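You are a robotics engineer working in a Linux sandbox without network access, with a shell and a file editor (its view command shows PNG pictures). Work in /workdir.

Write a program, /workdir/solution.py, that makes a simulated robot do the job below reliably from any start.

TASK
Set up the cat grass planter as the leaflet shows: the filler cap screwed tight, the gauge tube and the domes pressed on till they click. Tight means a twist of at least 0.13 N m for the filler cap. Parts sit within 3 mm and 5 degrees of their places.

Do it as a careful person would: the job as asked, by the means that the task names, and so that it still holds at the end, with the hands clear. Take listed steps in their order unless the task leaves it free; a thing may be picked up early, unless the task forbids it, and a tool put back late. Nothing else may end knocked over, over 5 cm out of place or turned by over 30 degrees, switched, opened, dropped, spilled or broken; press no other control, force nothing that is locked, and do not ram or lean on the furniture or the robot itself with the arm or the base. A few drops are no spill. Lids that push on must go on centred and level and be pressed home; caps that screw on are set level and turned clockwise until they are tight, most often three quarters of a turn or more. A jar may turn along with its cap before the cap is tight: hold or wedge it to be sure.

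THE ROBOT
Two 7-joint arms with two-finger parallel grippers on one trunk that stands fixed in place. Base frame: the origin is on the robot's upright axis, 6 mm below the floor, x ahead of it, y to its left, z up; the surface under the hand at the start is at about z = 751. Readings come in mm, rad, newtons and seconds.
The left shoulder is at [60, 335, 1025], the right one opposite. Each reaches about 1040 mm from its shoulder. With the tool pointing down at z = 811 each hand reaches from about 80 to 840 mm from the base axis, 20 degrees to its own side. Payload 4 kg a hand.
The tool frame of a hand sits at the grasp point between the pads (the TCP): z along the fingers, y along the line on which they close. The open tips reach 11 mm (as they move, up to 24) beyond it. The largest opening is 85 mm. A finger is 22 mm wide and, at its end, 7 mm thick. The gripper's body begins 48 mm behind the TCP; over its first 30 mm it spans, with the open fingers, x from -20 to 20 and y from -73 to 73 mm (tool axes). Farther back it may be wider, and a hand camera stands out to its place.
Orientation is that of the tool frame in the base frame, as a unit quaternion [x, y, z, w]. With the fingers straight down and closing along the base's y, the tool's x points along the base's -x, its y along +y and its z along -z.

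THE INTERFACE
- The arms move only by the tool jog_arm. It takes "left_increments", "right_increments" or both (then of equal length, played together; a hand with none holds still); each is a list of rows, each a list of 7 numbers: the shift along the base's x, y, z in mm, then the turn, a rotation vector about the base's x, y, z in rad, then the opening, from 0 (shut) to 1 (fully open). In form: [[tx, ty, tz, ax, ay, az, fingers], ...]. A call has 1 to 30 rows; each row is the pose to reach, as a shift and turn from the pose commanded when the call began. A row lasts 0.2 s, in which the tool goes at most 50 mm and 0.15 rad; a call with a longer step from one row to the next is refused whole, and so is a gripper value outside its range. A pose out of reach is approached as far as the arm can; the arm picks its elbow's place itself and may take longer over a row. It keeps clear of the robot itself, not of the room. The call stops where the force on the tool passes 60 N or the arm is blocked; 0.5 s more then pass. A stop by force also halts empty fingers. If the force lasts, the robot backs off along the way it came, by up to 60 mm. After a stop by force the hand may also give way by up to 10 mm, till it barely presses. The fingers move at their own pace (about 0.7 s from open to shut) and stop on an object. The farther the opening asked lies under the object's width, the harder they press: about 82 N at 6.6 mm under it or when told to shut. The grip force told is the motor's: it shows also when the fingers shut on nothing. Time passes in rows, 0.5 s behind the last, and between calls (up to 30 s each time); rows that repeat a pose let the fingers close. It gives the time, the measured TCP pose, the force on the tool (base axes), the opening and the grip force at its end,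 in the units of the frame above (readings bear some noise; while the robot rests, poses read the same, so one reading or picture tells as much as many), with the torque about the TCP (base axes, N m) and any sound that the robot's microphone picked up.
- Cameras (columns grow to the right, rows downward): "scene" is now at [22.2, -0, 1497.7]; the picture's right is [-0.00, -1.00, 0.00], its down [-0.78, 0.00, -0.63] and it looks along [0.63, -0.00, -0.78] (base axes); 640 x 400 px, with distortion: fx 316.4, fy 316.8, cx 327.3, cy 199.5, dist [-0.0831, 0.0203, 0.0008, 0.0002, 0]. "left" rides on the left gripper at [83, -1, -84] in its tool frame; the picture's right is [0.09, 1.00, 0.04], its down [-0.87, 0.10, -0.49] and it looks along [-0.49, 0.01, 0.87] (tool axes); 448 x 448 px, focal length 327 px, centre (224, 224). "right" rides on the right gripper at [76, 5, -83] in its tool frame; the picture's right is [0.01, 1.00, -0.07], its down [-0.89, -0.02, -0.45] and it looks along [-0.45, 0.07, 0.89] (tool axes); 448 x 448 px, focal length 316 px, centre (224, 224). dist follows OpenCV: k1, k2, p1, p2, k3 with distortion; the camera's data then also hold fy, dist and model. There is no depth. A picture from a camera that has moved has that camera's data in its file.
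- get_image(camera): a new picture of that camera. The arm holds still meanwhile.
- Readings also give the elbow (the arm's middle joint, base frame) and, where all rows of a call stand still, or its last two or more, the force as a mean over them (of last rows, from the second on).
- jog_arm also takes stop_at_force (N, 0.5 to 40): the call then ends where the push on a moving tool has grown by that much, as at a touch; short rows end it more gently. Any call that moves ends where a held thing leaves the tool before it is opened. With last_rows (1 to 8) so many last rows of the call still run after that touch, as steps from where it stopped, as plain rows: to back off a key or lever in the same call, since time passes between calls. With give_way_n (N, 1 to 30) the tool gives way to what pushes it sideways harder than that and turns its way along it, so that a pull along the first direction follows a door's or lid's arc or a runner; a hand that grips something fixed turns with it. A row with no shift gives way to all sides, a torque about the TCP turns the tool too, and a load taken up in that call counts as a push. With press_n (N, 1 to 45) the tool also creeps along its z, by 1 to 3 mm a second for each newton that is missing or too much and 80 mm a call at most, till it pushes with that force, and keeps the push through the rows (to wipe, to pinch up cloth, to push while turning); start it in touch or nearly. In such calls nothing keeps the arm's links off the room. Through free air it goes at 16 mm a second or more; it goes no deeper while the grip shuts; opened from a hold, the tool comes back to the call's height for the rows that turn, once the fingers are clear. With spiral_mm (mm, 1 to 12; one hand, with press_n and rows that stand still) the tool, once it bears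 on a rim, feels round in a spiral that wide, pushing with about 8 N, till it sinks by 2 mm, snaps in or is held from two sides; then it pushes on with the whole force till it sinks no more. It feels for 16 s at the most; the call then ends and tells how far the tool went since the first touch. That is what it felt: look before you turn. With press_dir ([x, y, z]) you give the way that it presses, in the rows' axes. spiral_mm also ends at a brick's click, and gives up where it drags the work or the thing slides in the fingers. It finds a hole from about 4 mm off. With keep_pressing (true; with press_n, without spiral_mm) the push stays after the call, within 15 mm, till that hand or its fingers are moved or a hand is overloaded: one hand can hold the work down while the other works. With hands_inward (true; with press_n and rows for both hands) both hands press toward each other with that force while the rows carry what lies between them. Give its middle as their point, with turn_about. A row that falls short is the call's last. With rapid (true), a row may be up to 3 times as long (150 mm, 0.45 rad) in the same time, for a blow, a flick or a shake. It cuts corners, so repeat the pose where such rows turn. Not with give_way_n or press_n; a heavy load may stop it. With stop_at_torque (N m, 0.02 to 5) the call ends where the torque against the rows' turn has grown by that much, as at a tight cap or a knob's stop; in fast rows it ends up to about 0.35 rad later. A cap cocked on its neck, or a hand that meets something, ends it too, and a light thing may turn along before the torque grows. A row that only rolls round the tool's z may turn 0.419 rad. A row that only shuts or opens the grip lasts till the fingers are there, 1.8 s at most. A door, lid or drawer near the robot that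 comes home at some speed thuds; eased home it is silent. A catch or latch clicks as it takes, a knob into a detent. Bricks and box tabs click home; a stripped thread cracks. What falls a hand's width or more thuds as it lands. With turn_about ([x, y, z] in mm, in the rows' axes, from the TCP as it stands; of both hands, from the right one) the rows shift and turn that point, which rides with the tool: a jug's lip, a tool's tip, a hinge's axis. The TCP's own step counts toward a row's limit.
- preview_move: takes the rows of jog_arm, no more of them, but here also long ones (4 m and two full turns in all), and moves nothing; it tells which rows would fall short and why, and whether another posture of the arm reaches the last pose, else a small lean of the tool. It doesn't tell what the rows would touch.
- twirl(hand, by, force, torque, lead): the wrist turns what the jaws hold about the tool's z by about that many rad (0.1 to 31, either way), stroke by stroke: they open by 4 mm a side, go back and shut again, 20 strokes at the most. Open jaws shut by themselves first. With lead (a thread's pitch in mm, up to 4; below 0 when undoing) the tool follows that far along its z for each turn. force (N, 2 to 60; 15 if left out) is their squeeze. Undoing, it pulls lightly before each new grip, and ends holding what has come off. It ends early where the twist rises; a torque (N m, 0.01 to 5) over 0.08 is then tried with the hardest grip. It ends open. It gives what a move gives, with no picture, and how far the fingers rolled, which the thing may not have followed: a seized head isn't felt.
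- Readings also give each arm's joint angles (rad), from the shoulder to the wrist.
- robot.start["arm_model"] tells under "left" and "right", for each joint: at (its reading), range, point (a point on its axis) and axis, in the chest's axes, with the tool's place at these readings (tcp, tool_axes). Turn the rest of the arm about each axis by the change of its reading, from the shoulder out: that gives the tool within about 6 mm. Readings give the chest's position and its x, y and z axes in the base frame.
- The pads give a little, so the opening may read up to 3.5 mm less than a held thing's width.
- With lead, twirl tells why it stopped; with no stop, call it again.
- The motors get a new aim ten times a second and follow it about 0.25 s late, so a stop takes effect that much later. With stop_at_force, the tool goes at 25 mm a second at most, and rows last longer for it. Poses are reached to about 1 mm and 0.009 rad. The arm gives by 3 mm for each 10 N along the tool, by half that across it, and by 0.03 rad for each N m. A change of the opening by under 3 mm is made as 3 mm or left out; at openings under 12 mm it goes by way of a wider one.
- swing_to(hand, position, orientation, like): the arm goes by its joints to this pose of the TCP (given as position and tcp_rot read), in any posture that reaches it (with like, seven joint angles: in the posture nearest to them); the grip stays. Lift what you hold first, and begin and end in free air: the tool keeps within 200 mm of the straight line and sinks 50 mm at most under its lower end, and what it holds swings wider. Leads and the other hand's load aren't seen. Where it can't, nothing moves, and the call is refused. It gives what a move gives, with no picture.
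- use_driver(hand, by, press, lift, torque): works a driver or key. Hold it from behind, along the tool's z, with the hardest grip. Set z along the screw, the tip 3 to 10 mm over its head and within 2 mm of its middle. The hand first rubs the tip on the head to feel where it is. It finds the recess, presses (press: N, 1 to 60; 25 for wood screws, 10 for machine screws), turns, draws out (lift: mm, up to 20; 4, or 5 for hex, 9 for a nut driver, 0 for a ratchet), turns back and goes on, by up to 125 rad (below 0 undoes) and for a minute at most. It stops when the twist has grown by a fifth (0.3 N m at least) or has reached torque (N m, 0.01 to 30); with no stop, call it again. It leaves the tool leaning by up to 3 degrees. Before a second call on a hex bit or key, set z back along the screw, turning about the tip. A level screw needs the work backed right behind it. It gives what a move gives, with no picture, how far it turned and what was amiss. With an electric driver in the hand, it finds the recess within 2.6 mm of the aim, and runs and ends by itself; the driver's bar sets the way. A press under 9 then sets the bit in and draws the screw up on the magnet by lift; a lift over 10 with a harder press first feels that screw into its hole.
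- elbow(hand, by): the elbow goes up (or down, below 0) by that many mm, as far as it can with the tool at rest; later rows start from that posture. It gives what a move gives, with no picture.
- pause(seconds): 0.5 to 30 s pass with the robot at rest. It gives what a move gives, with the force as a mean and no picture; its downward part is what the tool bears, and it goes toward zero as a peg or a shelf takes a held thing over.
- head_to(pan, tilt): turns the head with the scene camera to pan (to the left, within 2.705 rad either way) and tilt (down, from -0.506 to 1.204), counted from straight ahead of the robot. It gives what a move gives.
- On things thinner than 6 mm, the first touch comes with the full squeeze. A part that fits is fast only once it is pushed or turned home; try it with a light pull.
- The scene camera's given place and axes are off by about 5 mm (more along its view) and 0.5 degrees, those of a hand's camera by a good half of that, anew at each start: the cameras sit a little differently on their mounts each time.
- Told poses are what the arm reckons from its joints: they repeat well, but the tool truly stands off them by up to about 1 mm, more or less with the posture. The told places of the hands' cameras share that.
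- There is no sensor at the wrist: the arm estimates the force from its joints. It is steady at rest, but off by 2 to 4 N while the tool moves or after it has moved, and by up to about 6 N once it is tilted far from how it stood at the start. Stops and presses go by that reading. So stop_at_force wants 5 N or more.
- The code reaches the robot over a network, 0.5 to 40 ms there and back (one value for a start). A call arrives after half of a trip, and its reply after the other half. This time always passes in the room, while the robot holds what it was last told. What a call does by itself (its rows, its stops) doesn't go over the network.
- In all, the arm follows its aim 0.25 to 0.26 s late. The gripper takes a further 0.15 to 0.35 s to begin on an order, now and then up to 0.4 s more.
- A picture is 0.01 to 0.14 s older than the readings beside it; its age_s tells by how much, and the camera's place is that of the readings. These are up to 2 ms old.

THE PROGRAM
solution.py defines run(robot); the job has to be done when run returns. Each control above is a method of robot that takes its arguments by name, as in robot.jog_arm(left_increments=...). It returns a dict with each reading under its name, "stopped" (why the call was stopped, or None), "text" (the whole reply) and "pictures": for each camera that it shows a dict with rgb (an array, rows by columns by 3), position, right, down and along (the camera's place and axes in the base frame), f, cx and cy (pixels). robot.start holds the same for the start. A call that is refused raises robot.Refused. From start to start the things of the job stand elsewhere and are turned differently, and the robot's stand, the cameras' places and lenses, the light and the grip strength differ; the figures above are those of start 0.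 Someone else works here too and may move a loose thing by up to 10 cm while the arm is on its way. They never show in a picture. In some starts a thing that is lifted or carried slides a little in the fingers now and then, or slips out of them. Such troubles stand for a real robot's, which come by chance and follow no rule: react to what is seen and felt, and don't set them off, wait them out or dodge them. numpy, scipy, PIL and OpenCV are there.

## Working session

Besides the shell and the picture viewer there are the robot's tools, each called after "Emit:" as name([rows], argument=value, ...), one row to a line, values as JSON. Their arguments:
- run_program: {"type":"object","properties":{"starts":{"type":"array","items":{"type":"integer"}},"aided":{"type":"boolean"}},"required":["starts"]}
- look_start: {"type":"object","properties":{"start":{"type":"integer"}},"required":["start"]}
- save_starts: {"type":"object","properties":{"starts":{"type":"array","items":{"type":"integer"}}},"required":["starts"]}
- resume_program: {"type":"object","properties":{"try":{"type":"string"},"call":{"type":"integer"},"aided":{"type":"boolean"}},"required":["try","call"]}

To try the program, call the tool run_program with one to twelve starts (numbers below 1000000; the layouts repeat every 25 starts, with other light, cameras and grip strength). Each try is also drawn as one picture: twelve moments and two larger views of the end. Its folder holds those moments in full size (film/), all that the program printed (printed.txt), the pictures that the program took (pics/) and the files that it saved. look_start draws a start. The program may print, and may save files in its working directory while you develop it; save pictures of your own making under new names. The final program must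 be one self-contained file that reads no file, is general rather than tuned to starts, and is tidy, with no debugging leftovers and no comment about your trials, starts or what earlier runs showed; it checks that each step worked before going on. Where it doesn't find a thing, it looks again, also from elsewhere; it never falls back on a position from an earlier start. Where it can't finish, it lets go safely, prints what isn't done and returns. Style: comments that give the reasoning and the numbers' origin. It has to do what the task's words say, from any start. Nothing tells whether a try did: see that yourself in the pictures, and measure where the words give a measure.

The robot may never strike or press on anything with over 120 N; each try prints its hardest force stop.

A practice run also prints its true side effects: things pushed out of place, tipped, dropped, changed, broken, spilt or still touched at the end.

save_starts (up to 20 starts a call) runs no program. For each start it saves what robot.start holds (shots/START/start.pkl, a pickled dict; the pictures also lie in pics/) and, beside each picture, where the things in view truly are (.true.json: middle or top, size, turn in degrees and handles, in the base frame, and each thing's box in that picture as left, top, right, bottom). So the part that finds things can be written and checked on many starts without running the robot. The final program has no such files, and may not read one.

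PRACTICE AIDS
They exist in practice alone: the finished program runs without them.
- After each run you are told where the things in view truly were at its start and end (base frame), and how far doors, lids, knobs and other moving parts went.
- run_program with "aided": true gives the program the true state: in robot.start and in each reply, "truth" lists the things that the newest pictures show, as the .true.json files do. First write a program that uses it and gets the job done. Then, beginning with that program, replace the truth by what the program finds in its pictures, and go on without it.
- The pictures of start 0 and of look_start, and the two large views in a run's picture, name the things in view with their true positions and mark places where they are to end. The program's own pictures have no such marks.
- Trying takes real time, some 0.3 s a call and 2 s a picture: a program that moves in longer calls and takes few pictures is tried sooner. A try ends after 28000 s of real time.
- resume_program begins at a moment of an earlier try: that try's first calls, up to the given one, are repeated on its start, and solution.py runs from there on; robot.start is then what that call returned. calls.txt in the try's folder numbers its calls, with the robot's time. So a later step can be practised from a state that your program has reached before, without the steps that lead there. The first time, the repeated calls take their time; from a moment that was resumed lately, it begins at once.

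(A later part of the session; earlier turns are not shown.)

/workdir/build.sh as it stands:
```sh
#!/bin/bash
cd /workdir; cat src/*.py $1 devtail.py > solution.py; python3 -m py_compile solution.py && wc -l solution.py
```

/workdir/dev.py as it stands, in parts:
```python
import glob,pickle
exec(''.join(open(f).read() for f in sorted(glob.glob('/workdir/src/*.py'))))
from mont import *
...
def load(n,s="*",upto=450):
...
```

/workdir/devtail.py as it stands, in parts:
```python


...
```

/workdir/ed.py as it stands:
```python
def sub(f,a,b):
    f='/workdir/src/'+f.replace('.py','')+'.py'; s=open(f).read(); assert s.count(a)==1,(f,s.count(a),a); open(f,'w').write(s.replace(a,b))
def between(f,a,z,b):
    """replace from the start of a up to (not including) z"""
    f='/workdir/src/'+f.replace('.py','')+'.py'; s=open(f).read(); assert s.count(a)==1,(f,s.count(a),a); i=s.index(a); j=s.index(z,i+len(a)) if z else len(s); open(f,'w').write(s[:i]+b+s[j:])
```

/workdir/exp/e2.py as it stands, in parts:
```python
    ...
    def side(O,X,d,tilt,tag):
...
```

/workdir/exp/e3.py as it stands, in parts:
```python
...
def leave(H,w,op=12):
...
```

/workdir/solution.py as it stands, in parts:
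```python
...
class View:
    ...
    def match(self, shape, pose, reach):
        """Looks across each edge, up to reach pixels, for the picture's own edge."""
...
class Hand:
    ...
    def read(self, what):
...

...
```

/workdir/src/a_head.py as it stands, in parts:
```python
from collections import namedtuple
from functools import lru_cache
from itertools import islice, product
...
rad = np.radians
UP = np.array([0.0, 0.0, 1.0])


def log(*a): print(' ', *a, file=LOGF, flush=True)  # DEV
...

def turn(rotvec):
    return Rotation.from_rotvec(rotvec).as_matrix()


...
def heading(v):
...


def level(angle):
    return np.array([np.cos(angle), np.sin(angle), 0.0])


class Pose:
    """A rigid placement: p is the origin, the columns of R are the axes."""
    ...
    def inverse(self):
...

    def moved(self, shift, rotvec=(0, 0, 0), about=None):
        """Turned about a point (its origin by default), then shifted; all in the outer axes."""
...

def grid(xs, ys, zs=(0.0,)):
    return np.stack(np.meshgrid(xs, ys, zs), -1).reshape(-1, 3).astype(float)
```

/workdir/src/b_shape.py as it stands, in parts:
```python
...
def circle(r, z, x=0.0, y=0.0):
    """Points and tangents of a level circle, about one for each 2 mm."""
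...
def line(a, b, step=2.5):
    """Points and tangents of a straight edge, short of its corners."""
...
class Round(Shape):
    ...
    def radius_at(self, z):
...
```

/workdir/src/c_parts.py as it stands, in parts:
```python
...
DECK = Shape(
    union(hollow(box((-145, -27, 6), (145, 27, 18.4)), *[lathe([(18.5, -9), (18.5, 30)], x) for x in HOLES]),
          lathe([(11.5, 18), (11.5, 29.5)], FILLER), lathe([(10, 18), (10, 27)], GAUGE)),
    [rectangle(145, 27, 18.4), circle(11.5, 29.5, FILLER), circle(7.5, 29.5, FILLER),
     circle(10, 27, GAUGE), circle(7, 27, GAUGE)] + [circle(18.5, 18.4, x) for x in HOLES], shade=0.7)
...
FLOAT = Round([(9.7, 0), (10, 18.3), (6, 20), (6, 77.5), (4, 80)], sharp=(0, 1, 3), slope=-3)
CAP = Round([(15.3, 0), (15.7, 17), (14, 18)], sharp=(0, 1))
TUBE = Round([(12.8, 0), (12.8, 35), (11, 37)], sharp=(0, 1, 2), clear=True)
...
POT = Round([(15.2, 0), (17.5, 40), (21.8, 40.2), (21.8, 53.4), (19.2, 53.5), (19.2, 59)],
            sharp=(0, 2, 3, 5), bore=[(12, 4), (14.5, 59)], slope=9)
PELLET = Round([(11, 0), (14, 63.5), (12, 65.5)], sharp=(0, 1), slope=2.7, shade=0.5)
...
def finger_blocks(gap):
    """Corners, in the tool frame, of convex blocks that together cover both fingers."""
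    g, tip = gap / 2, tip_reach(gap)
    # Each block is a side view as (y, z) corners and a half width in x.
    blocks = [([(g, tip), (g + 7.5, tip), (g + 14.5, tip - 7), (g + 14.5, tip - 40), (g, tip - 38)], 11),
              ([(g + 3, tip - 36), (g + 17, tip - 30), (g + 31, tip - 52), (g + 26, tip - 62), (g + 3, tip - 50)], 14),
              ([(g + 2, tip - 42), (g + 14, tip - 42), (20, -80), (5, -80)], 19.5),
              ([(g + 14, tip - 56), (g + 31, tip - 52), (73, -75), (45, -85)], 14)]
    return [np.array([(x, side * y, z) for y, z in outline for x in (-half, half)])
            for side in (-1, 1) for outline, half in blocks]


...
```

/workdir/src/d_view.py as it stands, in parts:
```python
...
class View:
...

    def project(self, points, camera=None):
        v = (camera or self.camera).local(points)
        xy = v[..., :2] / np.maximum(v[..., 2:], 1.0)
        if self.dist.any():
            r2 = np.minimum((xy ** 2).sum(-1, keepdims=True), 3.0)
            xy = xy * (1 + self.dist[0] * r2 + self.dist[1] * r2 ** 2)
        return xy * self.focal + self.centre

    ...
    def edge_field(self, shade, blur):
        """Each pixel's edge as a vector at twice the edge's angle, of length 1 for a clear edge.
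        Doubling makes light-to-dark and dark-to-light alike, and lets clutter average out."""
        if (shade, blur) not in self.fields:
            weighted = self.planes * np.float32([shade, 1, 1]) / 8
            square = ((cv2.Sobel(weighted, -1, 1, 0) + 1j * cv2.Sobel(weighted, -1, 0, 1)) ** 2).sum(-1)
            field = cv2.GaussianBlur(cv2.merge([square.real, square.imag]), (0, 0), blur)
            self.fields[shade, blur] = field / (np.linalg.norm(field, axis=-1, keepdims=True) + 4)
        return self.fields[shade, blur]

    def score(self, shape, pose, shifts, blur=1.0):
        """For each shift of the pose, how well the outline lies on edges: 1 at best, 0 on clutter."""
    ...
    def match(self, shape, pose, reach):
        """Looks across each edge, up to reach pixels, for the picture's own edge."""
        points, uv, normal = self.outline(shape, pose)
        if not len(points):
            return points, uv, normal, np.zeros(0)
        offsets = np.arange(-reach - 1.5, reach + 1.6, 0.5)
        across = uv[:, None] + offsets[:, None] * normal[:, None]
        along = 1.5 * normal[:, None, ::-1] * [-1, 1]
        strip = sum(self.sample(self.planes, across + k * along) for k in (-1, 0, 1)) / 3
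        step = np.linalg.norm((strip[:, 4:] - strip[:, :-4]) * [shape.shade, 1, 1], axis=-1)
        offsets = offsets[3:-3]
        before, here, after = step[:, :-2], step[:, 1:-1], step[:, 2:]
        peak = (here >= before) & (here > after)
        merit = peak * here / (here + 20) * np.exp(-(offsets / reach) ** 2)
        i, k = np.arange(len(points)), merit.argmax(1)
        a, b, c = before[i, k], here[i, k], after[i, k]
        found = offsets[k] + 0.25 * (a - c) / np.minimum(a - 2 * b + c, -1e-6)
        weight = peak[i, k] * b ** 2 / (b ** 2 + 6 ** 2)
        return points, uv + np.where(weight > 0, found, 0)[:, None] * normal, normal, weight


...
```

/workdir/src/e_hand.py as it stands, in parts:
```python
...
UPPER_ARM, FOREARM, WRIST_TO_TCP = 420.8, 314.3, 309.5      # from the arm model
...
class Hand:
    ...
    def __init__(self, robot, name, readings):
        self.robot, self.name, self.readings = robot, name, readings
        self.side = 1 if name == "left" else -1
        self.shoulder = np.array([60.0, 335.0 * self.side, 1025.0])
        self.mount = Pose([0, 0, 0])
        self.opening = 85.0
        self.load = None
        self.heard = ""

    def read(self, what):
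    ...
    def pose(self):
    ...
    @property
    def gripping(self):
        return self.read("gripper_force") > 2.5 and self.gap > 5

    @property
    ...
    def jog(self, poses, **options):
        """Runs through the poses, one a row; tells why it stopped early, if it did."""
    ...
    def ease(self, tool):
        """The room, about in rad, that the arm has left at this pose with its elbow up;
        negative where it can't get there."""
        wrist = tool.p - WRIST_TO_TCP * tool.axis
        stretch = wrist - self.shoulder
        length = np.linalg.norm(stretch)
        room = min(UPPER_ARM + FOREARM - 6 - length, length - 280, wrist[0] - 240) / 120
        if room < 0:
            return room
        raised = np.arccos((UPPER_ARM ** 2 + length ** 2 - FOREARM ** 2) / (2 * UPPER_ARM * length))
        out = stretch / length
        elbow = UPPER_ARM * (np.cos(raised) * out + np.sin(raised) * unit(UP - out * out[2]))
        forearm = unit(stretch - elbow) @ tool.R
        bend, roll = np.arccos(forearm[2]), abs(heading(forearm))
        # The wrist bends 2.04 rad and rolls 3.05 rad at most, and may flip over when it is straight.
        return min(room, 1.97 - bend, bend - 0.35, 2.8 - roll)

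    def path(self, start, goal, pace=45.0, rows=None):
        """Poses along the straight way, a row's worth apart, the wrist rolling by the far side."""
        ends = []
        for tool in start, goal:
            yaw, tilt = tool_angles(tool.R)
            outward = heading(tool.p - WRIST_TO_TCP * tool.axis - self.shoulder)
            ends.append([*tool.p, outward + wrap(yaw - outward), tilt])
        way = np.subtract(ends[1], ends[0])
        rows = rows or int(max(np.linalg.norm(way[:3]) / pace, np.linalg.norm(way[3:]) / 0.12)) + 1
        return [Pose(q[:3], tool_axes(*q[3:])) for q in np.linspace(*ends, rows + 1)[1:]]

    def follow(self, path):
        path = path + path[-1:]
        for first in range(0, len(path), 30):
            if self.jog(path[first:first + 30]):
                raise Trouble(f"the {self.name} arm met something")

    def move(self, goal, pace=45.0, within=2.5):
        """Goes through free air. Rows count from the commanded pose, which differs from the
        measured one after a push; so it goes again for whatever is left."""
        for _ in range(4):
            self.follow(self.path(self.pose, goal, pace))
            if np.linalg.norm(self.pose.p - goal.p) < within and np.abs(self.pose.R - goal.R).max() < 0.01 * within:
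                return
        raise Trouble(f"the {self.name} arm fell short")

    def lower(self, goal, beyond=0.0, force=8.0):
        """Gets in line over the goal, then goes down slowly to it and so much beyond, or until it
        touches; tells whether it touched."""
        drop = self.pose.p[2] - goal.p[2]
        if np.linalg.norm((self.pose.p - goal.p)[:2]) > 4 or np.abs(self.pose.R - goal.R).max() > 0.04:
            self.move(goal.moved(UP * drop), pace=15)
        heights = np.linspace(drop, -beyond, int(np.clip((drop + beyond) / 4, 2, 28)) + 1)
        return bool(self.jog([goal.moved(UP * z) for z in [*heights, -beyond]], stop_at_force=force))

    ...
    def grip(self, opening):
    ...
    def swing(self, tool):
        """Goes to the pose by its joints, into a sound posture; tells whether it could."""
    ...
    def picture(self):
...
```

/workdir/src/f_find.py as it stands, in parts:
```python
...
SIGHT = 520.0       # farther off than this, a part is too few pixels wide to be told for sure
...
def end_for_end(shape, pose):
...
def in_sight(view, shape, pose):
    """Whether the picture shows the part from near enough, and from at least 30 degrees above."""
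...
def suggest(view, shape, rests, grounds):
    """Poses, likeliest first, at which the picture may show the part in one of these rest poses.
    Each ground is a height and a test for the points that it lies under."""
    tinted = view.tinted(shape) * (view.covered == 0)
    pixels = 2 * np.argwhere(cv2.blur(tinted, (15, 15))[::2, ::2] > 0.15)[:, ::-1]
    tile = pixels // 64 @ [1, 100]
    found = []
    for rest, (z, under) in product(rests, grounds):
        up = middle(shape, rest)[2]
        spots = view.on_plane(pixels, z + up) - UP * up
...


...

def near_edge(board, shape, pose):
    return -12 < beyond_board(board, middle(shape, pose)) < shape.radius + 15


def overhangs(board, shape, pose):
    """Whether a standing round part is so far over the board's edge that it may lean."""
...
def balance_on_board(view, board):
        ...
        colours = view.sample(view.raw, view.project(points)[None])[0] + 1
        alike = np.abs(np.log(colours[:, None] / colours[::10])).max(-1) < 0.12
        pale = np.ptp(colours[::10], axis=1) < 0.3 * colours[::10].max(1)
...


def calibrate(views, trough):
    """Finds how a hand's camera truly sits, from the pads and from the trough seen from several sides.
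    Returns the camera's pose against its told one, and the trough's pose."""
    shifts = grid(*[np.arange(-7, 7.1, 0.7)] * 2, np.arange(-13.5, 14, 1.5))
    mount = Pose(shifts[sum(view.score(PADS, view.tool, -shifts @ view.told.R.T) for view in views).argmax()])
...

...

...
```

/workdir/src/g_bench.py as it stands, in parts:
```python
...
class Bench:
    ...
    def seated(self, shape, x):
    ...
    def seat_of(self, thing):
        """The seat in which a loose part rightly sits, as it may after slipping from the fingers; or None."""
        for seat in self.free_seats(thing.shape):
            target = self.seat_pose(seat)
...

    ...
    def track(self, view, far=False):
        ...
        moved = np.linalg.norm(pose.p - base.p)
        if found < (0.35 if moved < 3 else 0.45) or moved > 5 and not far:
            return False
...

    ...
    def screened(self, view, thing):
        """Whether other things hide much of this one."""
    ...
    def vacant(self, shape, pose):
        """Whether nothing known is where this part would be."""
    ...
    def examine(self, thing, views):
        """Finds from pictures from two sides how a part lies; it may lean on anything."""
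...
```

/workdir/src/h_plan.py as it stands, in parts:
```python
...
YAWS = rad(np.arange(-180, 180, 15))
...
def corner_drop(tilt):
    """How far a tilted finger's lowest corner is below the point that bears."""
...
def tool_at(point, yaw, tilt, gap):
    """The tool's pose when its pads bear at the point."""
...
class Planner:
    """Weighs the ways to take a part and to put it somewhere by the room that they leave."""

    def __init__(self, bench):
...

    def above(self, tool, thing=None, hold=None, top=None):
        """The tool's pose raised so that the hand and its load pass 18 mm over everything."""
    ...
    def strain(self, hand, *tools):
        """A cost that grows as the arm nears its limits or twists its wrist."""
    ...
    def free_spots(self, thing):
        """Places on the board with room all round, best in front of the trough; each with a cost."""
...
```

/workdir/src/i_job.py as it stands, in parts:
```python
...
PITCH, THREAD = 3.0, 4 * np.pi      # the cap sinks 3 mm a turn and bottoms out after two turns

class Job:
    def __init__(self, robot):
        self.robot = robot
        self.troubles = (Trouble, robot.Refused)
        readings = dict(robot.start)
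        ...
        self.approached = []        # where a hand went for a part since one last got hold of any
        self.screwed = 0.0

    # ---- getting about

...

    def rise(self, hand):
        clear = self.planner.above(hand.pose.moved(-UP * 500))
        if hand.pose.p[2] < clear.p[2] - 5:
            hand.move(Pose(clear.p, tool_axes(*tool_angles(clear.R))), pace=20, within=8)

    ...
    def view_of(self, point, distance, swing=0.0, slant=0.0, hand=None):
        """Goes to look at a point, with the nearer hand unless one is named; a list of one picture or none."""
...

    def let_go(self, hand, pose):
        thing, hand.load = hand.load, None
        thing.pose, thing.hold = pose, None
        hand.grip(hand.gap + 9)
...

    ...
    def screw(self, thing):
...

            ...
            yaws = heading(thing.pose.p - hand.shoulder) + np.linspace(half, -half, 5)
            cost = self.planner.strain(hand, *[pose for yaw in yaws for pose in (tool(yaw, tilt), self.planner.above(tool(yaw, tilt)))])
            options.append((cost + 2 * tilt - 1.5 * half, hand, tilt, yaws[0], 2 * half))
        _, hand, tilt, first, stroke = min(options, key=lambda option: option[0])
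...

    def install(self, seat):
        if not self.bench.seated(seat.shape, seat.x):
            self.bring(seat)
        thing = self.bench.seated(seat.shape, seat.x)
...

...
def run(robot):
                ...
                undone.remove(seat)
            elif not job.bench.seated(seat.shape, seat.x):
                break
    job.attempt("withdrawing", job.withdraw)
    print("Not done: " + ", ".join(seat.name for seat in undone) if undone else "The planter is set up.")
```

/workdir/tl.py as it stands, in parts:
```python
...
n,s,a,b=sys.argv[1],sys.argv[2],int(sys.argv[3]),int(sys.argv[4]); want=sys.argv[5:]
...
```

```bash
cd /workdir && python3 tl.py 36 356 171 177 | cut -c1-140; python3 tl.py 36 352 306 313 | cut -c1-200;  python3 tl.py 36 353 203 209 | cut -c1-200; python3 - <<'E'
from dev2 import *
C=load(36,356,180)
for i in 173,174,175:
    n,k,r=C[i]; a=np.array(list(k.values())[0]); print(i,len(a),a[:2],a[-2:],r if isinstance(r,str) else r['text'][:600])
E
```

```text
171 jog r [685,-258,893] [60,44] g26 stop_at tube[692,-247,873]t180
172 jog r [685,-258,886] [60,45] g26 STOP stop_at tube[693,-247,867]t180 | inserted [ 0.37 0.4 13.18] [-2.3 -4.2 2.2]
173 jog r [607,-193,817] [-26,-7] g26 tube[601,-190,794]t128
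174 jog r | TROUBLE gauge tube row 1 steps farther than a row can; nothing moved
175 jog r [578,-186,803] [90,-46] g26 tube[578,-206,790]t90
176 get r | hold [-0.01 0.04 -0.38] -0.3 0.59 q 0.60 | hold [ 0.58 0.12 -1.21] -0.4 0.52 q 0.67 | hold [ 1.17 0.12 -2.12] 0.4 0.65 q 0.81
177 jog r [577,-187,787] [90,-46] g26 STOP stop_at tube[577,-208,773]t90 | set down [-0.18 0.48 0.7 ] lean 90
306 jog l [697,3,917] [-28,20] g0
307 get l | base [ 0.49 0.15 -0.25] -0.33 q 0.69
308 jog l [698,2,906] [-28,20] g0 stop_at
309 jog l [699,2,898] [-27,20] g0 STOP stop_at |  reply: stopped in row 6 (left hand): the force on the tool changed by as much as was asked; the commanded pose now lies on the row's line, as far alon
310 jog l [699,2,898] [-27,22] g0 STOP press_n |  reply: stopped in row 15 (left hand): the arm was blocked; the commanded pose is now the measured one None | pressed 40 [-2. 2. 1.1] snap
311 jog l [704,-1,944] [-27,22] g0 | == dome on the orange pot
312 jog l [541,404,914] [15,0] g80
313 get l | plan left dome 3.5 False [0. 0.] 59.8 [-30. -0.] at [540.82 404.36 765.91] lean 0 to 161
203 get l | base [ 0.91 -0.82 -0.43] -0.50 q 0.98
204 jog l [760,16,907] [-24,20] g0 stop_at
205 jog l [761,16,898] [-24,21] g0 STOP stop_at tube[761,17,852]t0 |  reply: stopped in row 7 (left hand): the force on the tool changed by as much as was asked; the commanded pose now lies on the row
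206 jog l [760,16,897] [-24,23] g0 STOP press_n |  reply: stopped in row 15 (left hand): the arm was blocked; the commanded pose is now the measured one None | pressed 40 [-2.3 0.7 3.1] snap
207 jog l [767,13,943] [-24,23] g0 | == yellow pot
208 jog l [767,391,917] [-15,20] g80
209 get l | plan left pot 0.4 True [15. 20.] 59.7 [-45. 20.] at [773.54 389.57 789.49] lean 0 to 173
173 30 [[ 0.    0.   13.96  0.    0.01  0.    0.26]
 [-5.78  3.09 15.04 -0.04  0.03 -0.08  0.26]] [[-92.05  97.83 -47.26   0.05   1.54  -1.8    0.26]
 [-92.82 101.93 -45.2    0.11   1.61  -1.83   0.26]] clock: 386.3
left_position: [399.8, 430.4, 1079.9]
left_tcp_rot: [0.995, -0.001, 0.098, 0.001]
left_contact_force: [2.9, 4.0, -0.2]
left_torque: [-0.36, 0.47, -0.13]
left_finger_gap: 40.9
left_gripper_force: 0.0
left_joint angles: [-0.401, -0.024, -0.049, 1.794, -0.077, 1.189, 0.375]
left_elbow: [48.0, 331.0, 1445.0]
right_position: [606.8, -193.1, 817.1]
right_tcp_rot: [0.973, -0.224, -0.059, -0.014]
right_contact_force: [-0.1, -2.5, -0.3]
right_torque: [0.53, 0.0, -0.11]
right_finger_gap: 25.7
right_gripper_force: 16.5
right_joint angles: [0.752, 1.464, 1.765, 1.271, 1.625, -1.908, -3.058]
r
174 7 [[-14.8   41.57  24.1    0.37   0.33  -0.79   0.26]
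 [-15.2   45.74  16.13   0.43   0.34  -0.86   0.26]] [[-15.31  58.48   2.62   0.6    0.38  -1.07   0.26]
 [-15.31  58.48   2.62   0.6    0.38  -1.07   0.26]] row 1 steps farther than a row can; nothing moved
175 29 [[ 0.    0.    0.13 -0.    0.    0.    0.26]
 [-1.17  0.28  0.13  0.01  0.03  0.08  0.26]] [[-29.24   7.07 -14.65  -0.42   0.68   1.93   0.26]
 [-29.24   7.07 -14.65  -0.42   0.68   1.93   0.26]] clock: 393.1
left_position: [399.9, 430.3, 1079.8]
left_tcp_rot: [0.995, -0.001, 0.098, 0.001]
left_contact_force: [2.0, 3.9, -0.8]
left_torque: [-0.41, 0.31, -0.15]
left_finger_gap: 40.9
left_gripper_force: 0.0
left_joint angles: [-0.401, -0.024, -0.049, 1.794, -0.077, 1.189, 0.375]
left_elbow: [48.0, 331.0, 1445.0]
right_position: [577.5, -185.5, 803.1]
right_tcp_rot: [0.652, 0.651, -0.275, 0.275]
right_contact_force: [-1.4, 0.0, 0.2]
right_torque: [0.07, -0.08, 0.11]
right_finger_gap: 25.7
right_gripper_force: 17.1
right_joint angles: [1.087, 1.487, 1.424, 1.103, 2.515, -1.503, -1.637]
righ
```

```bash
cd /workdir && cp -r src bak/src_036 && cat > final.py <<'E'
import glob,re,sys
src=''.join(open(f).read() for f in sorted(glob.glob('/workdir/src/*.py')))
L=[l for l in src.split('\n') if '# DEV' not in l and not re.match(r'\s*log\(',l)]
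s='\n'.join(L)
s=re.sub(r'\n{4,}','\n\n\n',s)
s=re.sub(r'\n\n\n(# [A-Z])',lambda m:'\n\n'+m[1],s)
open(sys.argv[1] if len(sys.argv)>1 else '/workdir/solution.py','w').write(s.rstrip('\n')+'\n')
E
python3 final.py /tmp/fin.py; wc /tmp/fin.py; awk 'length>120{print NR": "length}' /tmp/fin.py | wc -l; awk 'length>120{print NR": "$0}' /tmp/fin.py; python3 -m pyflakes /tmp/fin.py; python3 -m pycodestyle --version
```

```text
 1877 12604 98293 /tmp/fin.py
20
181:         self.hull = np.vstack([circle(self.radius_at(z), z)[::4, :3] for z in [*self.profile[:, 1], *np.arange(12, self.height, 15)]])
216: DECK.hull = np.vstack([grid(np.linspace(-145, 145, 21), (-27, 0, 27), (3, 18.4)), grid((FILLER, GAUGE), (-10, 10), (0, 29.5))])
263:         edges += [line((-7, s * g, tip), (7, s * g, tip), 2), line((11, s * g, tip - 2.5), (11, s * (g + 6), tip - 2.5), 1)]
264:         edges += [line((x, s * y, tip - 6), (x, s * y, tip - 34), 4) for x, y in ((-11, g), (11, g + 1.5), (11, g + 6.8))]
661:         possible = under(spots) & (np.linalg.norm(spots - view.camera.p, axis=1) < min(SIGHT, 2 * (view.camera.p[2] - z)))
724:     score = np.array([sum(view.score(shape, Pose(centre, turn(UP * yaw)), shifts, 1.5) for shape in shapes) for yaw in yaws])
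806: KIT = {DECK: (1, 0.62), POT: (3, 0.62), CAP: (1, 0.6), FLOAT: (1, 0.6), PELLET: (3, 0.62), TUBE: (1, 0.45), DOME: (3, 0.42)}
867:         return max([self.board.p[2] + FLOAT.height] + [t.pose(t.shape.hull)[:, 2].max() for t in self.things if not t.hold])
993:             clear = [view for view in views if in_sight(view, thing.shape, thing.pose) and not self.screened(view, thing)]
1039:             poses = (p for p in suggest(view, shape, rests, grounds) if in_sight(view, shape, p) and self.vacant(shape, p))
1335:             strains = [self.strain(hand, tool, self.above(tool, thing, tool.inverse() * thing.pose, top)) for tool in family]
1387:                 [(thing.shape.lying(np.pi + off).moved(spot), cost + 5 + 2 * abs(off)) for spot, cost in spots for off in YAWS[::2]])
1395:             ready = thing.shape is TUBE or thing.pose.lean < 0.07 and not overhangs(self.bench.board, thing.shape, thing.pose)
1504:                 return [view for x, y, z, *how in spots for view in self.view_of(self.bench.board([-hand.side * x, y, z]), *how, hand=hand)]
1541:         spots += [(point, 380) for point in sorted(around, key=lambda p: np.linalg.norm(p - (last or [bench.board.p])[0]))]
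1549:         self.bench.examine(thing, [view for swing in rad([55, -55]) for view in self.view_of(thing.middle, 310, swing, rad(12))])
1649:             targets += [(end_for_end(thing.shape, Pose(spot)), cost + 14) for spot, cost in self.planner.free_spots(thing)]
1739:             return tool_at(thing.pose(UP * (max(grip.height, grip.lowest + corner_drop(tilt)) - sunk)), yaw, tilt, grip.width)
1746:             stopped = hand.jog([here.moved(-UP * PITCH * a / (2 * np.pi), -UP * a, thing.pose.p) for a in angles], stop_at_torque=0.45)
1753:             cost = self.planner.strain(hand, *[pose for yaw in yaws for pose in (tool(yaw, tilt), self.planner.above(tool(yaw, tilt)))])
python3.13: No module named pyflakes
python3.13: No module named pycodestyle
```

```bash
cd /workdir && cat > e62.py <<'E'
from ed import *
# ---- head
sub('a_head','from collections import namedtuple\n','''"""Sets up the cat grass planter in the leaflet's order: float, deck, filler cap, gauge tube,
then the three pots, their pellets and their domes.

The head's camera finds the trough. The hands' cameras, calibrated on their own fingers and on the
trough, find each part by laying its outline on the edges in the picture. A planner weighs both hands
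and many grasps by the room that they leave; a part that lies or leans is first put right on the board.
A part counts as set in only if it was felt to go down as far as its seat lets it. The cap is turned
until its twist shows it to be tight; the tube and the domes are pressed until they are heard to click.

Lengths are in mm, angles in rad and forces in N, in the base frame unless something else is said.
"""
from collections import namedtuple
''')
sub('a_head','''def turn(rotvec):
''','''def turn(rotvec):
    """The rotation matrix of a rotation vector."""
''')
sub('a_head','''def level(angle):
''','''def level(angle):
    """The level unit vector with this heading."""
''')
sub('a_head','''def grid(xs, ys, zs=(0.0,)):
''','''def grid(xs, ys, zs=(0.0,)):
    """Every point that these coordinates make up."""
''')
# ---- shapes
sub('b_shape','''        self.hull = np.vstack([circle(self.radius_at(z), z)[::4, :3] for z in [*self.profile[:, 1], *np.arange(12, self.height, 15)]])
''','''        heights = [*self.profile[:, 1], *np.arange(12, self.height, 15)]
        self.hull = np.vstack([circle(self.radius_at(z), z)[::4, :3] for z in heights])
''')
sub('c_parts','''DECK.hull = np.vstack([grid(np.linspace(-145, 145, 21), (-27, 0, 27), (3, 18.4)), grid(''','''DECK.hull = np.vstack([grid(np.linspace(-145, 145, 21), (-27, 0, 27), (3, 18.4)),
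                       grid(''')
sub('c_parts','''        edges += [line((-7, s * g, tip), (7, s * g, tip), 2), line((11, s * g, tip - 2.5), (11, s * (g + 6), tip - 2.5), 1)]
        edges += [line((x, s * y, tip - 6), (x, s * y, tip - 34), 4) for x, y in ((-11, g), (11, g + 1.5), (11, g + 6.8))]
''','''        edges += [line((-7, s * g, tip), (7, s * g, tip), 2),
                  line((11, s * g, tip - 2.5), (11, s * (g + 6), tip - 2.5), 1)]
        edges += [line((x, s * y, tip - 6), (x, s * y, tip - 34), 4)
                  for x, y in ((-11, g), (11, g + 1.5), (11, g + 6.8))]
''')
sub('c_parts','''    # Each block is a side view as (y, z) corners and a half width in x.
''','''    # Each block is a side view as (y, z) corners and a half width in x: the pad, 22 mm wide and
    # 7 mm thick at its end, and then the links behind it as the cameras show them.
''')
# ---- pictures
sub('d_view','''    def project(self, points, camera=None):
''','''    def project(self, points, camera=None):
        """The points' pixels. Of the distortion only the radial part matters."""
''')
sub('d_view','''        Doubling makes light-to-dark and dark-to-light alike, and lets clutter average out."""
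''','''        Doubling makes light-to-dark and dark-to-light alike, and lets clutter average out.
        A slope of 2 grey levels a pixel, a little more than the grain gives, counts half."""
''')
sub('d_view','''        """Looks across each edge, up to reach pixels, for the picture's own edge."""
''','''        """Looks across each edge, up to reach pixels, for the picture's own edge: near and strong
        ones first. Returns the edge points, where each was found, its normal and its weight."""
''')
# ---- arms
sub('e_hand','''        self.shoulder = np.array([60.0, 335.0 * self.side, 1025.0])
        self.mount = Pose([0, 0, 0])
        self.opening = 85.0
        self.load = None
        self.heard = ""
''','''        self.shoulder = np.array([60.0, 335.0 * self.side, 1025.0])
        self.mount = Pose([0, 0, 0])        # the camera's true pose against its told one
        self.opening = 85.0                 # the gap that is asked for
        self.load = None                    # the part in the fingers
        self.heard = ""                     # the sounds during this hand's moves
''')
sub('e_hand','''    def gripping(self):
''','''    def gripping(self):
        """The motor's force shows also when the fingers shut on nothing, so the gap has to agree."""
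''')
sub('e_hand','''        room = min(UPPER_ARM''','''        # The wrist keeps short of the full stretch, and away from the shoulder and the trunk.
        room = min(UPPER_ARM''')
sub('e_hand','''        """Poses along the straight way, a row's worth apart, the wrist rolling by the far side."""
''','''        """Poses along the straight way, the wrist rolling by the far side. The steps stay a little
        under the 50 mm and 0.15 rad that a row may go."""
''')
sub('e_hand','''    def follow(self, path):
''','''    def follow(self, path):
        """Goes through free air, in calls of 30 rows; the last pose comes twice, so that the arm settles."""
''')
sub('e_hand','''        """Goes through free air. Rows count''','''        """Goes straight to the goal. Rows count''')
sub('e_hand','''        touches; tells whether it touched."""
''','''        touches; tells whether it touched. 8 N is twice what the force reading may be off by."""
''')
# ---- finding
sub('f_find','''        possible = under(spots) & (np.linalg.norm(spots - view.camera.p, axis=1) < min(SIGHT, 2 * (view.camera.p[2] - z)))
''','''        distance = np.linalg.norm(spots - view.camera.p, axis=1)
        possible = under(spots) & (distance < min(SIGHT, 2 * (view.camera.p[2] - z)))
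''')
sub('f_find','''    tile = pixels // 64 @ [1, 100]
''','''    tile = pixels // 64 @ [1, 100]      # within 64 pixels, one outline serves for every spot
''')
sub('f_find','''    score = np.array([sum(view.score(shape, Pose(centre, turn(UP * yaw)), shifts, 1.5) for shape in shapes) for yaw in yaws])
''','''    score = np.array([sum(view.score(shape, Pose(centre, turn(UP * yaw)), shifts, 1.5) for shape in shapes)
                      for yaw in yaws])
''')
sub('f_find','''def near_edge(board, shape, pose):
''','''def near_edge(board, shape, pose):
    """Whether the part may touch the board's edge, allowing some 15 mm for a wrong guess of its height."""
''')
sub('f_find','''        alike = np.abs(np.log(''','''        # The board's is the commonest colour there that is neither gaudy nor the trough's white.
        alike = np.abs(np.log(''')
sub('f_find','''    Returns the camera's pose against its told one, and the trough's pose."""
''','''    Returns the camera's pose against its told one, and the trough's pose. The told place is off by
    about 3 mm, more along the view, and the told axes by about 0.3 degrees."""
''')
# ---- bench
sub('g_bench','''KIT = {DECK: (1, 0.62), POT: (3, 0.62), CAP: (1, 0.6), FLOAT: (1, 0.6), PELLET: (3, 0.62), TUBE''','''KIT = {DECK: (1, 0.62), POT: (3, 0.62), CAP: (1, 0.6), FLOAT: (1, 0.6), PELLET: (3, 0.62),
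       TUBE''')
sub('g_bench','''        return max([self.board.p[2] + FLOAT.height] + [t.pose(t.shape.hull)[:, 2].max() for t in self.things if not t.hold])
''','''        tops = [t.pose(t.shape.hull)[:, 2].max() for t in self.things if not t.hold]
        return max([self.board.p[2] + FLOAT.height] + tops)
''')
sub('g_bench','''            clear = [view for view in views if in_sight(view, thing.shape, thing.pose) and not self.screened(view, thing)]
''','''            clear = [v for v in views if in_sight(v, thing.shape, thing.pose) and not self.screened(v, thing)]
''')
sub('g_bench','''            poses = (p for p in suggest(view, shape, rests, grounds) if in_sight(view, shape, p) and self.vacant(shape, p))
''','''            poses = (pose for pose in suggest(view, shape, rests, grounds)
                     if in_sight(view, shape, pose) and self.vacant(shape, pose))
''')
sub('g_bench','''        if found < (0.35 if moved''','''        # In its true place half of the outline or more is found; on clutter, a quarter.
        if found < (0.35 if moved''')
sub('g_bench','''        """The seat in which a loose part rightly sits, as it may after slipping from the fingers; or None."""
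''','''        """The seat in which a loose part sits, as it may after slipping from the fingers; or None.
        It has to be within the task's 3 mm and 5 degrees."""
''')
# ---- plan
sub('h_plan','''    """Weighs the ways to take a part and to put it somewhere by the room that they leave."""
''','''    """Weighs the ways to take a part and to put it somewhere by the room that they leave. Costs have
    no unit: 1 is a slight awkwardness, 3 as bad as having to put the part down and take it anew."""
''')
sub('h_plan','''            strains = [self.strain(hand, tool, self.above(tool, thing, tool.inverse() * thing.pose, top)) for tool in family]
''','''            strains = [self.strain(hand, tool, self.above(tool, thing, tool.inverse() * thing.pose, top))
                       for tool in family]
''')
sub('h_plan','''cost + 5 + 2 * abs(off)) for spot, cost in spots for off in YAWS[::2]])''','''cost + 5 + 2 * abs(off))
                 for spot, cost in spots for off in YAWS[::2]])''')
sub('h_plan','''            ready = thing.shape is TUBE or thing.pose.lean < 0.07 and not overhangs(self.bench.board, thing.shape, thing.pose)
            if not ready if direct else plan and plan.cost < 4:
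                continue
''','''            square = thing.pose.lean < UPRIGHT and not overhangs(self.bench.board, thing.shape, thing.pose)
            if direct and not (square or thing.shape is TUBE):
                continue
            if not direct and plan and plan.cost < 4:
                break
''')
# ---- job
sub('i_job','''                return [view for x, y, z, *how in spots for view in self.view_of(self.bench.board([-hand.side * x, y, z]), *how, hand=hand)]
''','''                """Each spot is x toward the hand's side, y and z on the board, a distance and maybe a swing."""
                return [view for x, y, z, *how in spots
                        for view in self.view_of(self.bench.board([-hand.side * x, y, z]), *how, hand=hand)]
''')
sub('i_job','''        spots += [(point, 380) for point in sorted(around, key=lambda p: np.linalg.norm(p - (last or [bench.board.p])[0]))]
''','''        first = last[0] if last else bench.board.p
        spots += [(point, 380) for point in sorted(around, key=lambda p: np.linalg.norm(p - first))]
''')
sub('i_job','''        self.bench.examine(thing, [view for swing in rad([55, -55]) for view in self.view_of(thing.middle, 310, swing, rad(12))])
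''','''        """Takes a close look at the part from two sides."""
        views = [view for swing in rad([55, -55]) for view in self.view_of(thing.middle, 310, swing, rad(12))]
        self.bench.examine(thing, views)
''')
sub('i_job','''            targets += [(end_for_end(thing.shape, Pose(spot)), cost + 14) for spot, cost in self.planner.free_spots(thing)]
''','''            spots = self.planner.free_spots(thing)
            targets += [(end_for_end(thing.shape, Pose(spot)), cost + 14) for spot, cost in spots]
''')
sub('i_job','''            return tool_at(thing.pose(UP * (max(grip.height, grip.lowest + corner_drop(tilt)) - sunk)), yaw, tilt, grip.width)
''','''            height = max(grip.height, grip.lowest + corner_drop(tilt)) - sunk
            return tool_at(thing.pose(UP * height), yaw, tilt, grip.width)
''')
sub('i_job','''            stopped = hand.jog([here.moved(-UP * PITCH * a / (2 * np.pi), -UP * a, thing.pose.p) for a in angles], stop_at_torque=0.45)
''','''            helix = [here.moved(-UP * PITCH * a / (2 * np.pi), -UP * a, thing.pose.p) for a in angles]
            stopped = hand.jog(helix, stop_at_torque=0.45)
''')
sub('i_job','''            cost = self.planner.strain(hand, *[pose for yaw in yaws for pose in (tool(yaw, tilt), self.planner.above(tool(yaw, tilt)))])
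''','''            tools = [tool(yaw, tilt) for yaw in yaws]
            cost = self.planner.strain(hand, *tools, *map(self.planner.above, tools))
''')
sub('i_job','''class Job:
''','''class Job:
    """Does the steps with one hand at a time, while the other waits out of the way."""

''')
sub('i_job','''        self.screwed = 0.0

''','''        self.screwed = 0.0          # how far the cap has been turned

''')
sub('i_job','''    def rise(self, hand):
''','''    def rise(self, hand):
        """Goes straight up until the hand is clear of everything."""
''')
sub('i_job','''    def let_go(self, hand, pose):
''','''    def let_go(self, hand, pose):
        """Leaves the load at this pose. The fingers open only a little, as there may be neighbours."""
''')
sub('i_job','''    def install(self, seat):
''','''    def install(self, seat):
        """One step of the leaflet: sets the part in, unless it is in already, and fastens it."""
''')
sub('i_job','''            elif not job.bench.seated(seat.shape, seat.x):
                break
''','''            elif not job.bench.seated(seat.shape, seat.x):
                break       # the later parts build on the earlier ones
''')
sub('a_head','''UP = np.array([0.0, 0.0, 1.0])
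''','''UP = np.array([0.0, 0.0, 1.0])
UPRIGHT = 0.07      # the lean up to which a part counts as standing: 4 degrees, within the task's 5
''')
E
PYTHONPATH=/workdir python3 e62.py && sed -i -E 's/(lean\)?) < 0\.07/\1 < UPRIGHT/g' src/*.py && grep -n "0\.07\|UPRIGHT" src/*.py | cut -c1-140; ./build.sh; python3 final.py /tmp/fin.py;  awk 'length>120{print NR": "$0}' /tmp/fin.py
cat > lint.py <<'E'
import ast,sys,builtins,collections
src=open(sys.argv[1]).read(); t=ast.parse(src)
loads=collections.Counter(n.id for n in ast.walk(t) if isinstance(n,ast.Name) and isinstance(n.ctx,ast.Load))
attrs=collections.Counter(n.attr for n in ast.walk(t) if isinstance(n,ast.Attribute) and isinstance(n.ctx,ast.Load))
defs=set()
for n in ast.walk(t):
    if isinstance(n,(ast.FunctionDef,ast.ClassDef)):
        defs.add(n.name)
        if not loads[n.name] and not attrs[n.name] and not n.name.startswith('__'): print('unused def',n.name)
    if isinstance(n,ast.Name) and isinstance(n.ctx,ast.Store): defs.add(n.id)
    if isinstance(n,ast.Attribute) and isinstance(n.ctx,ast.Store) and not attrs[n.attr]: print('unused attr',n.attr)
    if isinstance(n,ast.arg): defs.add(n.arg)
    if isinstance(n,ast.alias):
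        nm=n.asname or n.name; defs.add(nm)
        if not loads[nm]: print('unused import',nm)
for k in loads:
    if k not in defs and not hasattr(builtins,k): print('undefined',k)
for f in [t]+[n for n in ast.walk(t) if isinstance(n,ast.FunctionDef)]:
    l={n.id for n in ast.walk(f) if isinstance(n,ast.Name) and isinstance(n.ctx,ast.Load)}
    st={n.id for n in ast.walk(f) if isinstance(n,ast.Name) and isinstance(n.ctx,ast.Store)}|({a.arg for a in f.args.args} if f is not t else set())
    for k in st-l-{'_','self'}: print('unused var',getattr(f,'name','module'),k)
E
python3 lint.py /tmp/fin.py; grep -n "log\b\|DEV\|sys\b" /tmp/fin.py; sed -n 1,32p /tmp/fin.py; grep -n -B4 -A2 "^# Sizes\|^# Hue" /tmp/fin.py
```

```text
src/a_head.py:22:UPRIGHT = 0.07      # the lean up to which a part counts as standing: 4 degrees, within the task's 5
src/g_bench.py:302:            thing.plain = pose.lean < UPRIGHT and not doubtful
src/g_bench.py:332:            fits += [(pose, quality - 0.07) for pose, quality in free if self.propped(thing, pose)]
src/h_plan.py:179:        if pose.lean < UPRIGHT:
src/h_plan.py:181:        if np.sin(pose.lean) < UPRIGHT:
src/h_plan.py:261:            square = thing.pose.lean < UPRIGHT and not overhangs(self.bench.board, thing.shape, thing.pose)
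src/i_job.py:244:        thing.plain = target.lean < UPRIGHT
1984 solution.py
undefined trouble
801:        alike = np.abs(np.log(colours[:, None] / colours[::10])).max(-1) < 0.12
"""Sets up the cat grass planter in the leaflet's order: float, deck, filler cap, gauge tube,
then the three pots, their pellets and their domes.

The head's camera finds the trough. The hands' cameras, calibrated on their own fingers and on the
trough, find each part by laying its outline on the edges in the picture. A planner weighs both hands
and many grasps by the room that they leave; a part that lies or leans is first put right on the board.
A part counts as set in only if it was felt to go down as far as its seat lets it. The cap is turned
until its twist shows it to be tight; the tube and the domes are pressed until they are heard to click.

Lengths are in mm, angles in rad and forces in N, in the base frame unless something else is said.
"""
from collections import namedtuple
from functools import lru_cache
from itertools import islice, product

import cv2
import numpy as np
from scipy.spatial.transform import Rotation

rad = np.radians
UP = np.array([0.0, 0.0, 1.0])
UPRIGHT = 0.07      # the lean up to which a part counts as standing: 4 degrees, within the task's 5


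class Trouble(Exception):
    """A step went wrong in a way that a fresh look and a new attempt may mend."""


def unit(v):
    return np.asarray(v, float) / np.linalg.norm(v, axis=-1, keepdims=True)


207-
208-    def lying(self, yaw):
209-        return self.resting(np.cos(self.slope) * level(yaw) + np.sin(self.slope) * UP)
210-
211:# Sizes in mm, measured on the planter's parts in calibrated pictures. Each frame has its origin
212-# at the middle of the underside and z up. In the trough and the deck, x runs toward the gauge.
213-HOLES, FILLER, GAUGE = (-62.0, 0.0, 62.0), -117.0, 114.0
--
242-# In the hand's shade a dome shows by its silhouette alone.
243-HELD_DOME = Round([(22, 0), (21.7, 29), (20.5, 31.2), (8, 35)], sharp=(0, 1, 2, 3), clear=True)
244-TWO_FACED = (TUBE, CAP)         # their two ends look alike; only setting them on tells which is the open one
245-
246:# Hue (degrees), saturation and value, lowest and highest, where the board's grey is 100. The
247-# ranges are wide, as the colours vary; they only tell where it is worth looking for an outline.
248-TINTS = {
```

```bash
cd /workdir && PYTHONPATH=/workdir python3 - <<'E'
from ed import *
sub('c_parts','# Sizes in mm,','# ---------------------------------------------------------------- the parts and the fingers\n\n# Sizes in mm,')
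E
python3 final.py && python3 lint.py solution.py; python3 -c "import solution"; wc -l solution.py; cp solution.py bak/final_037.py
```

```text
undefined trouble
1936 solution.py
```

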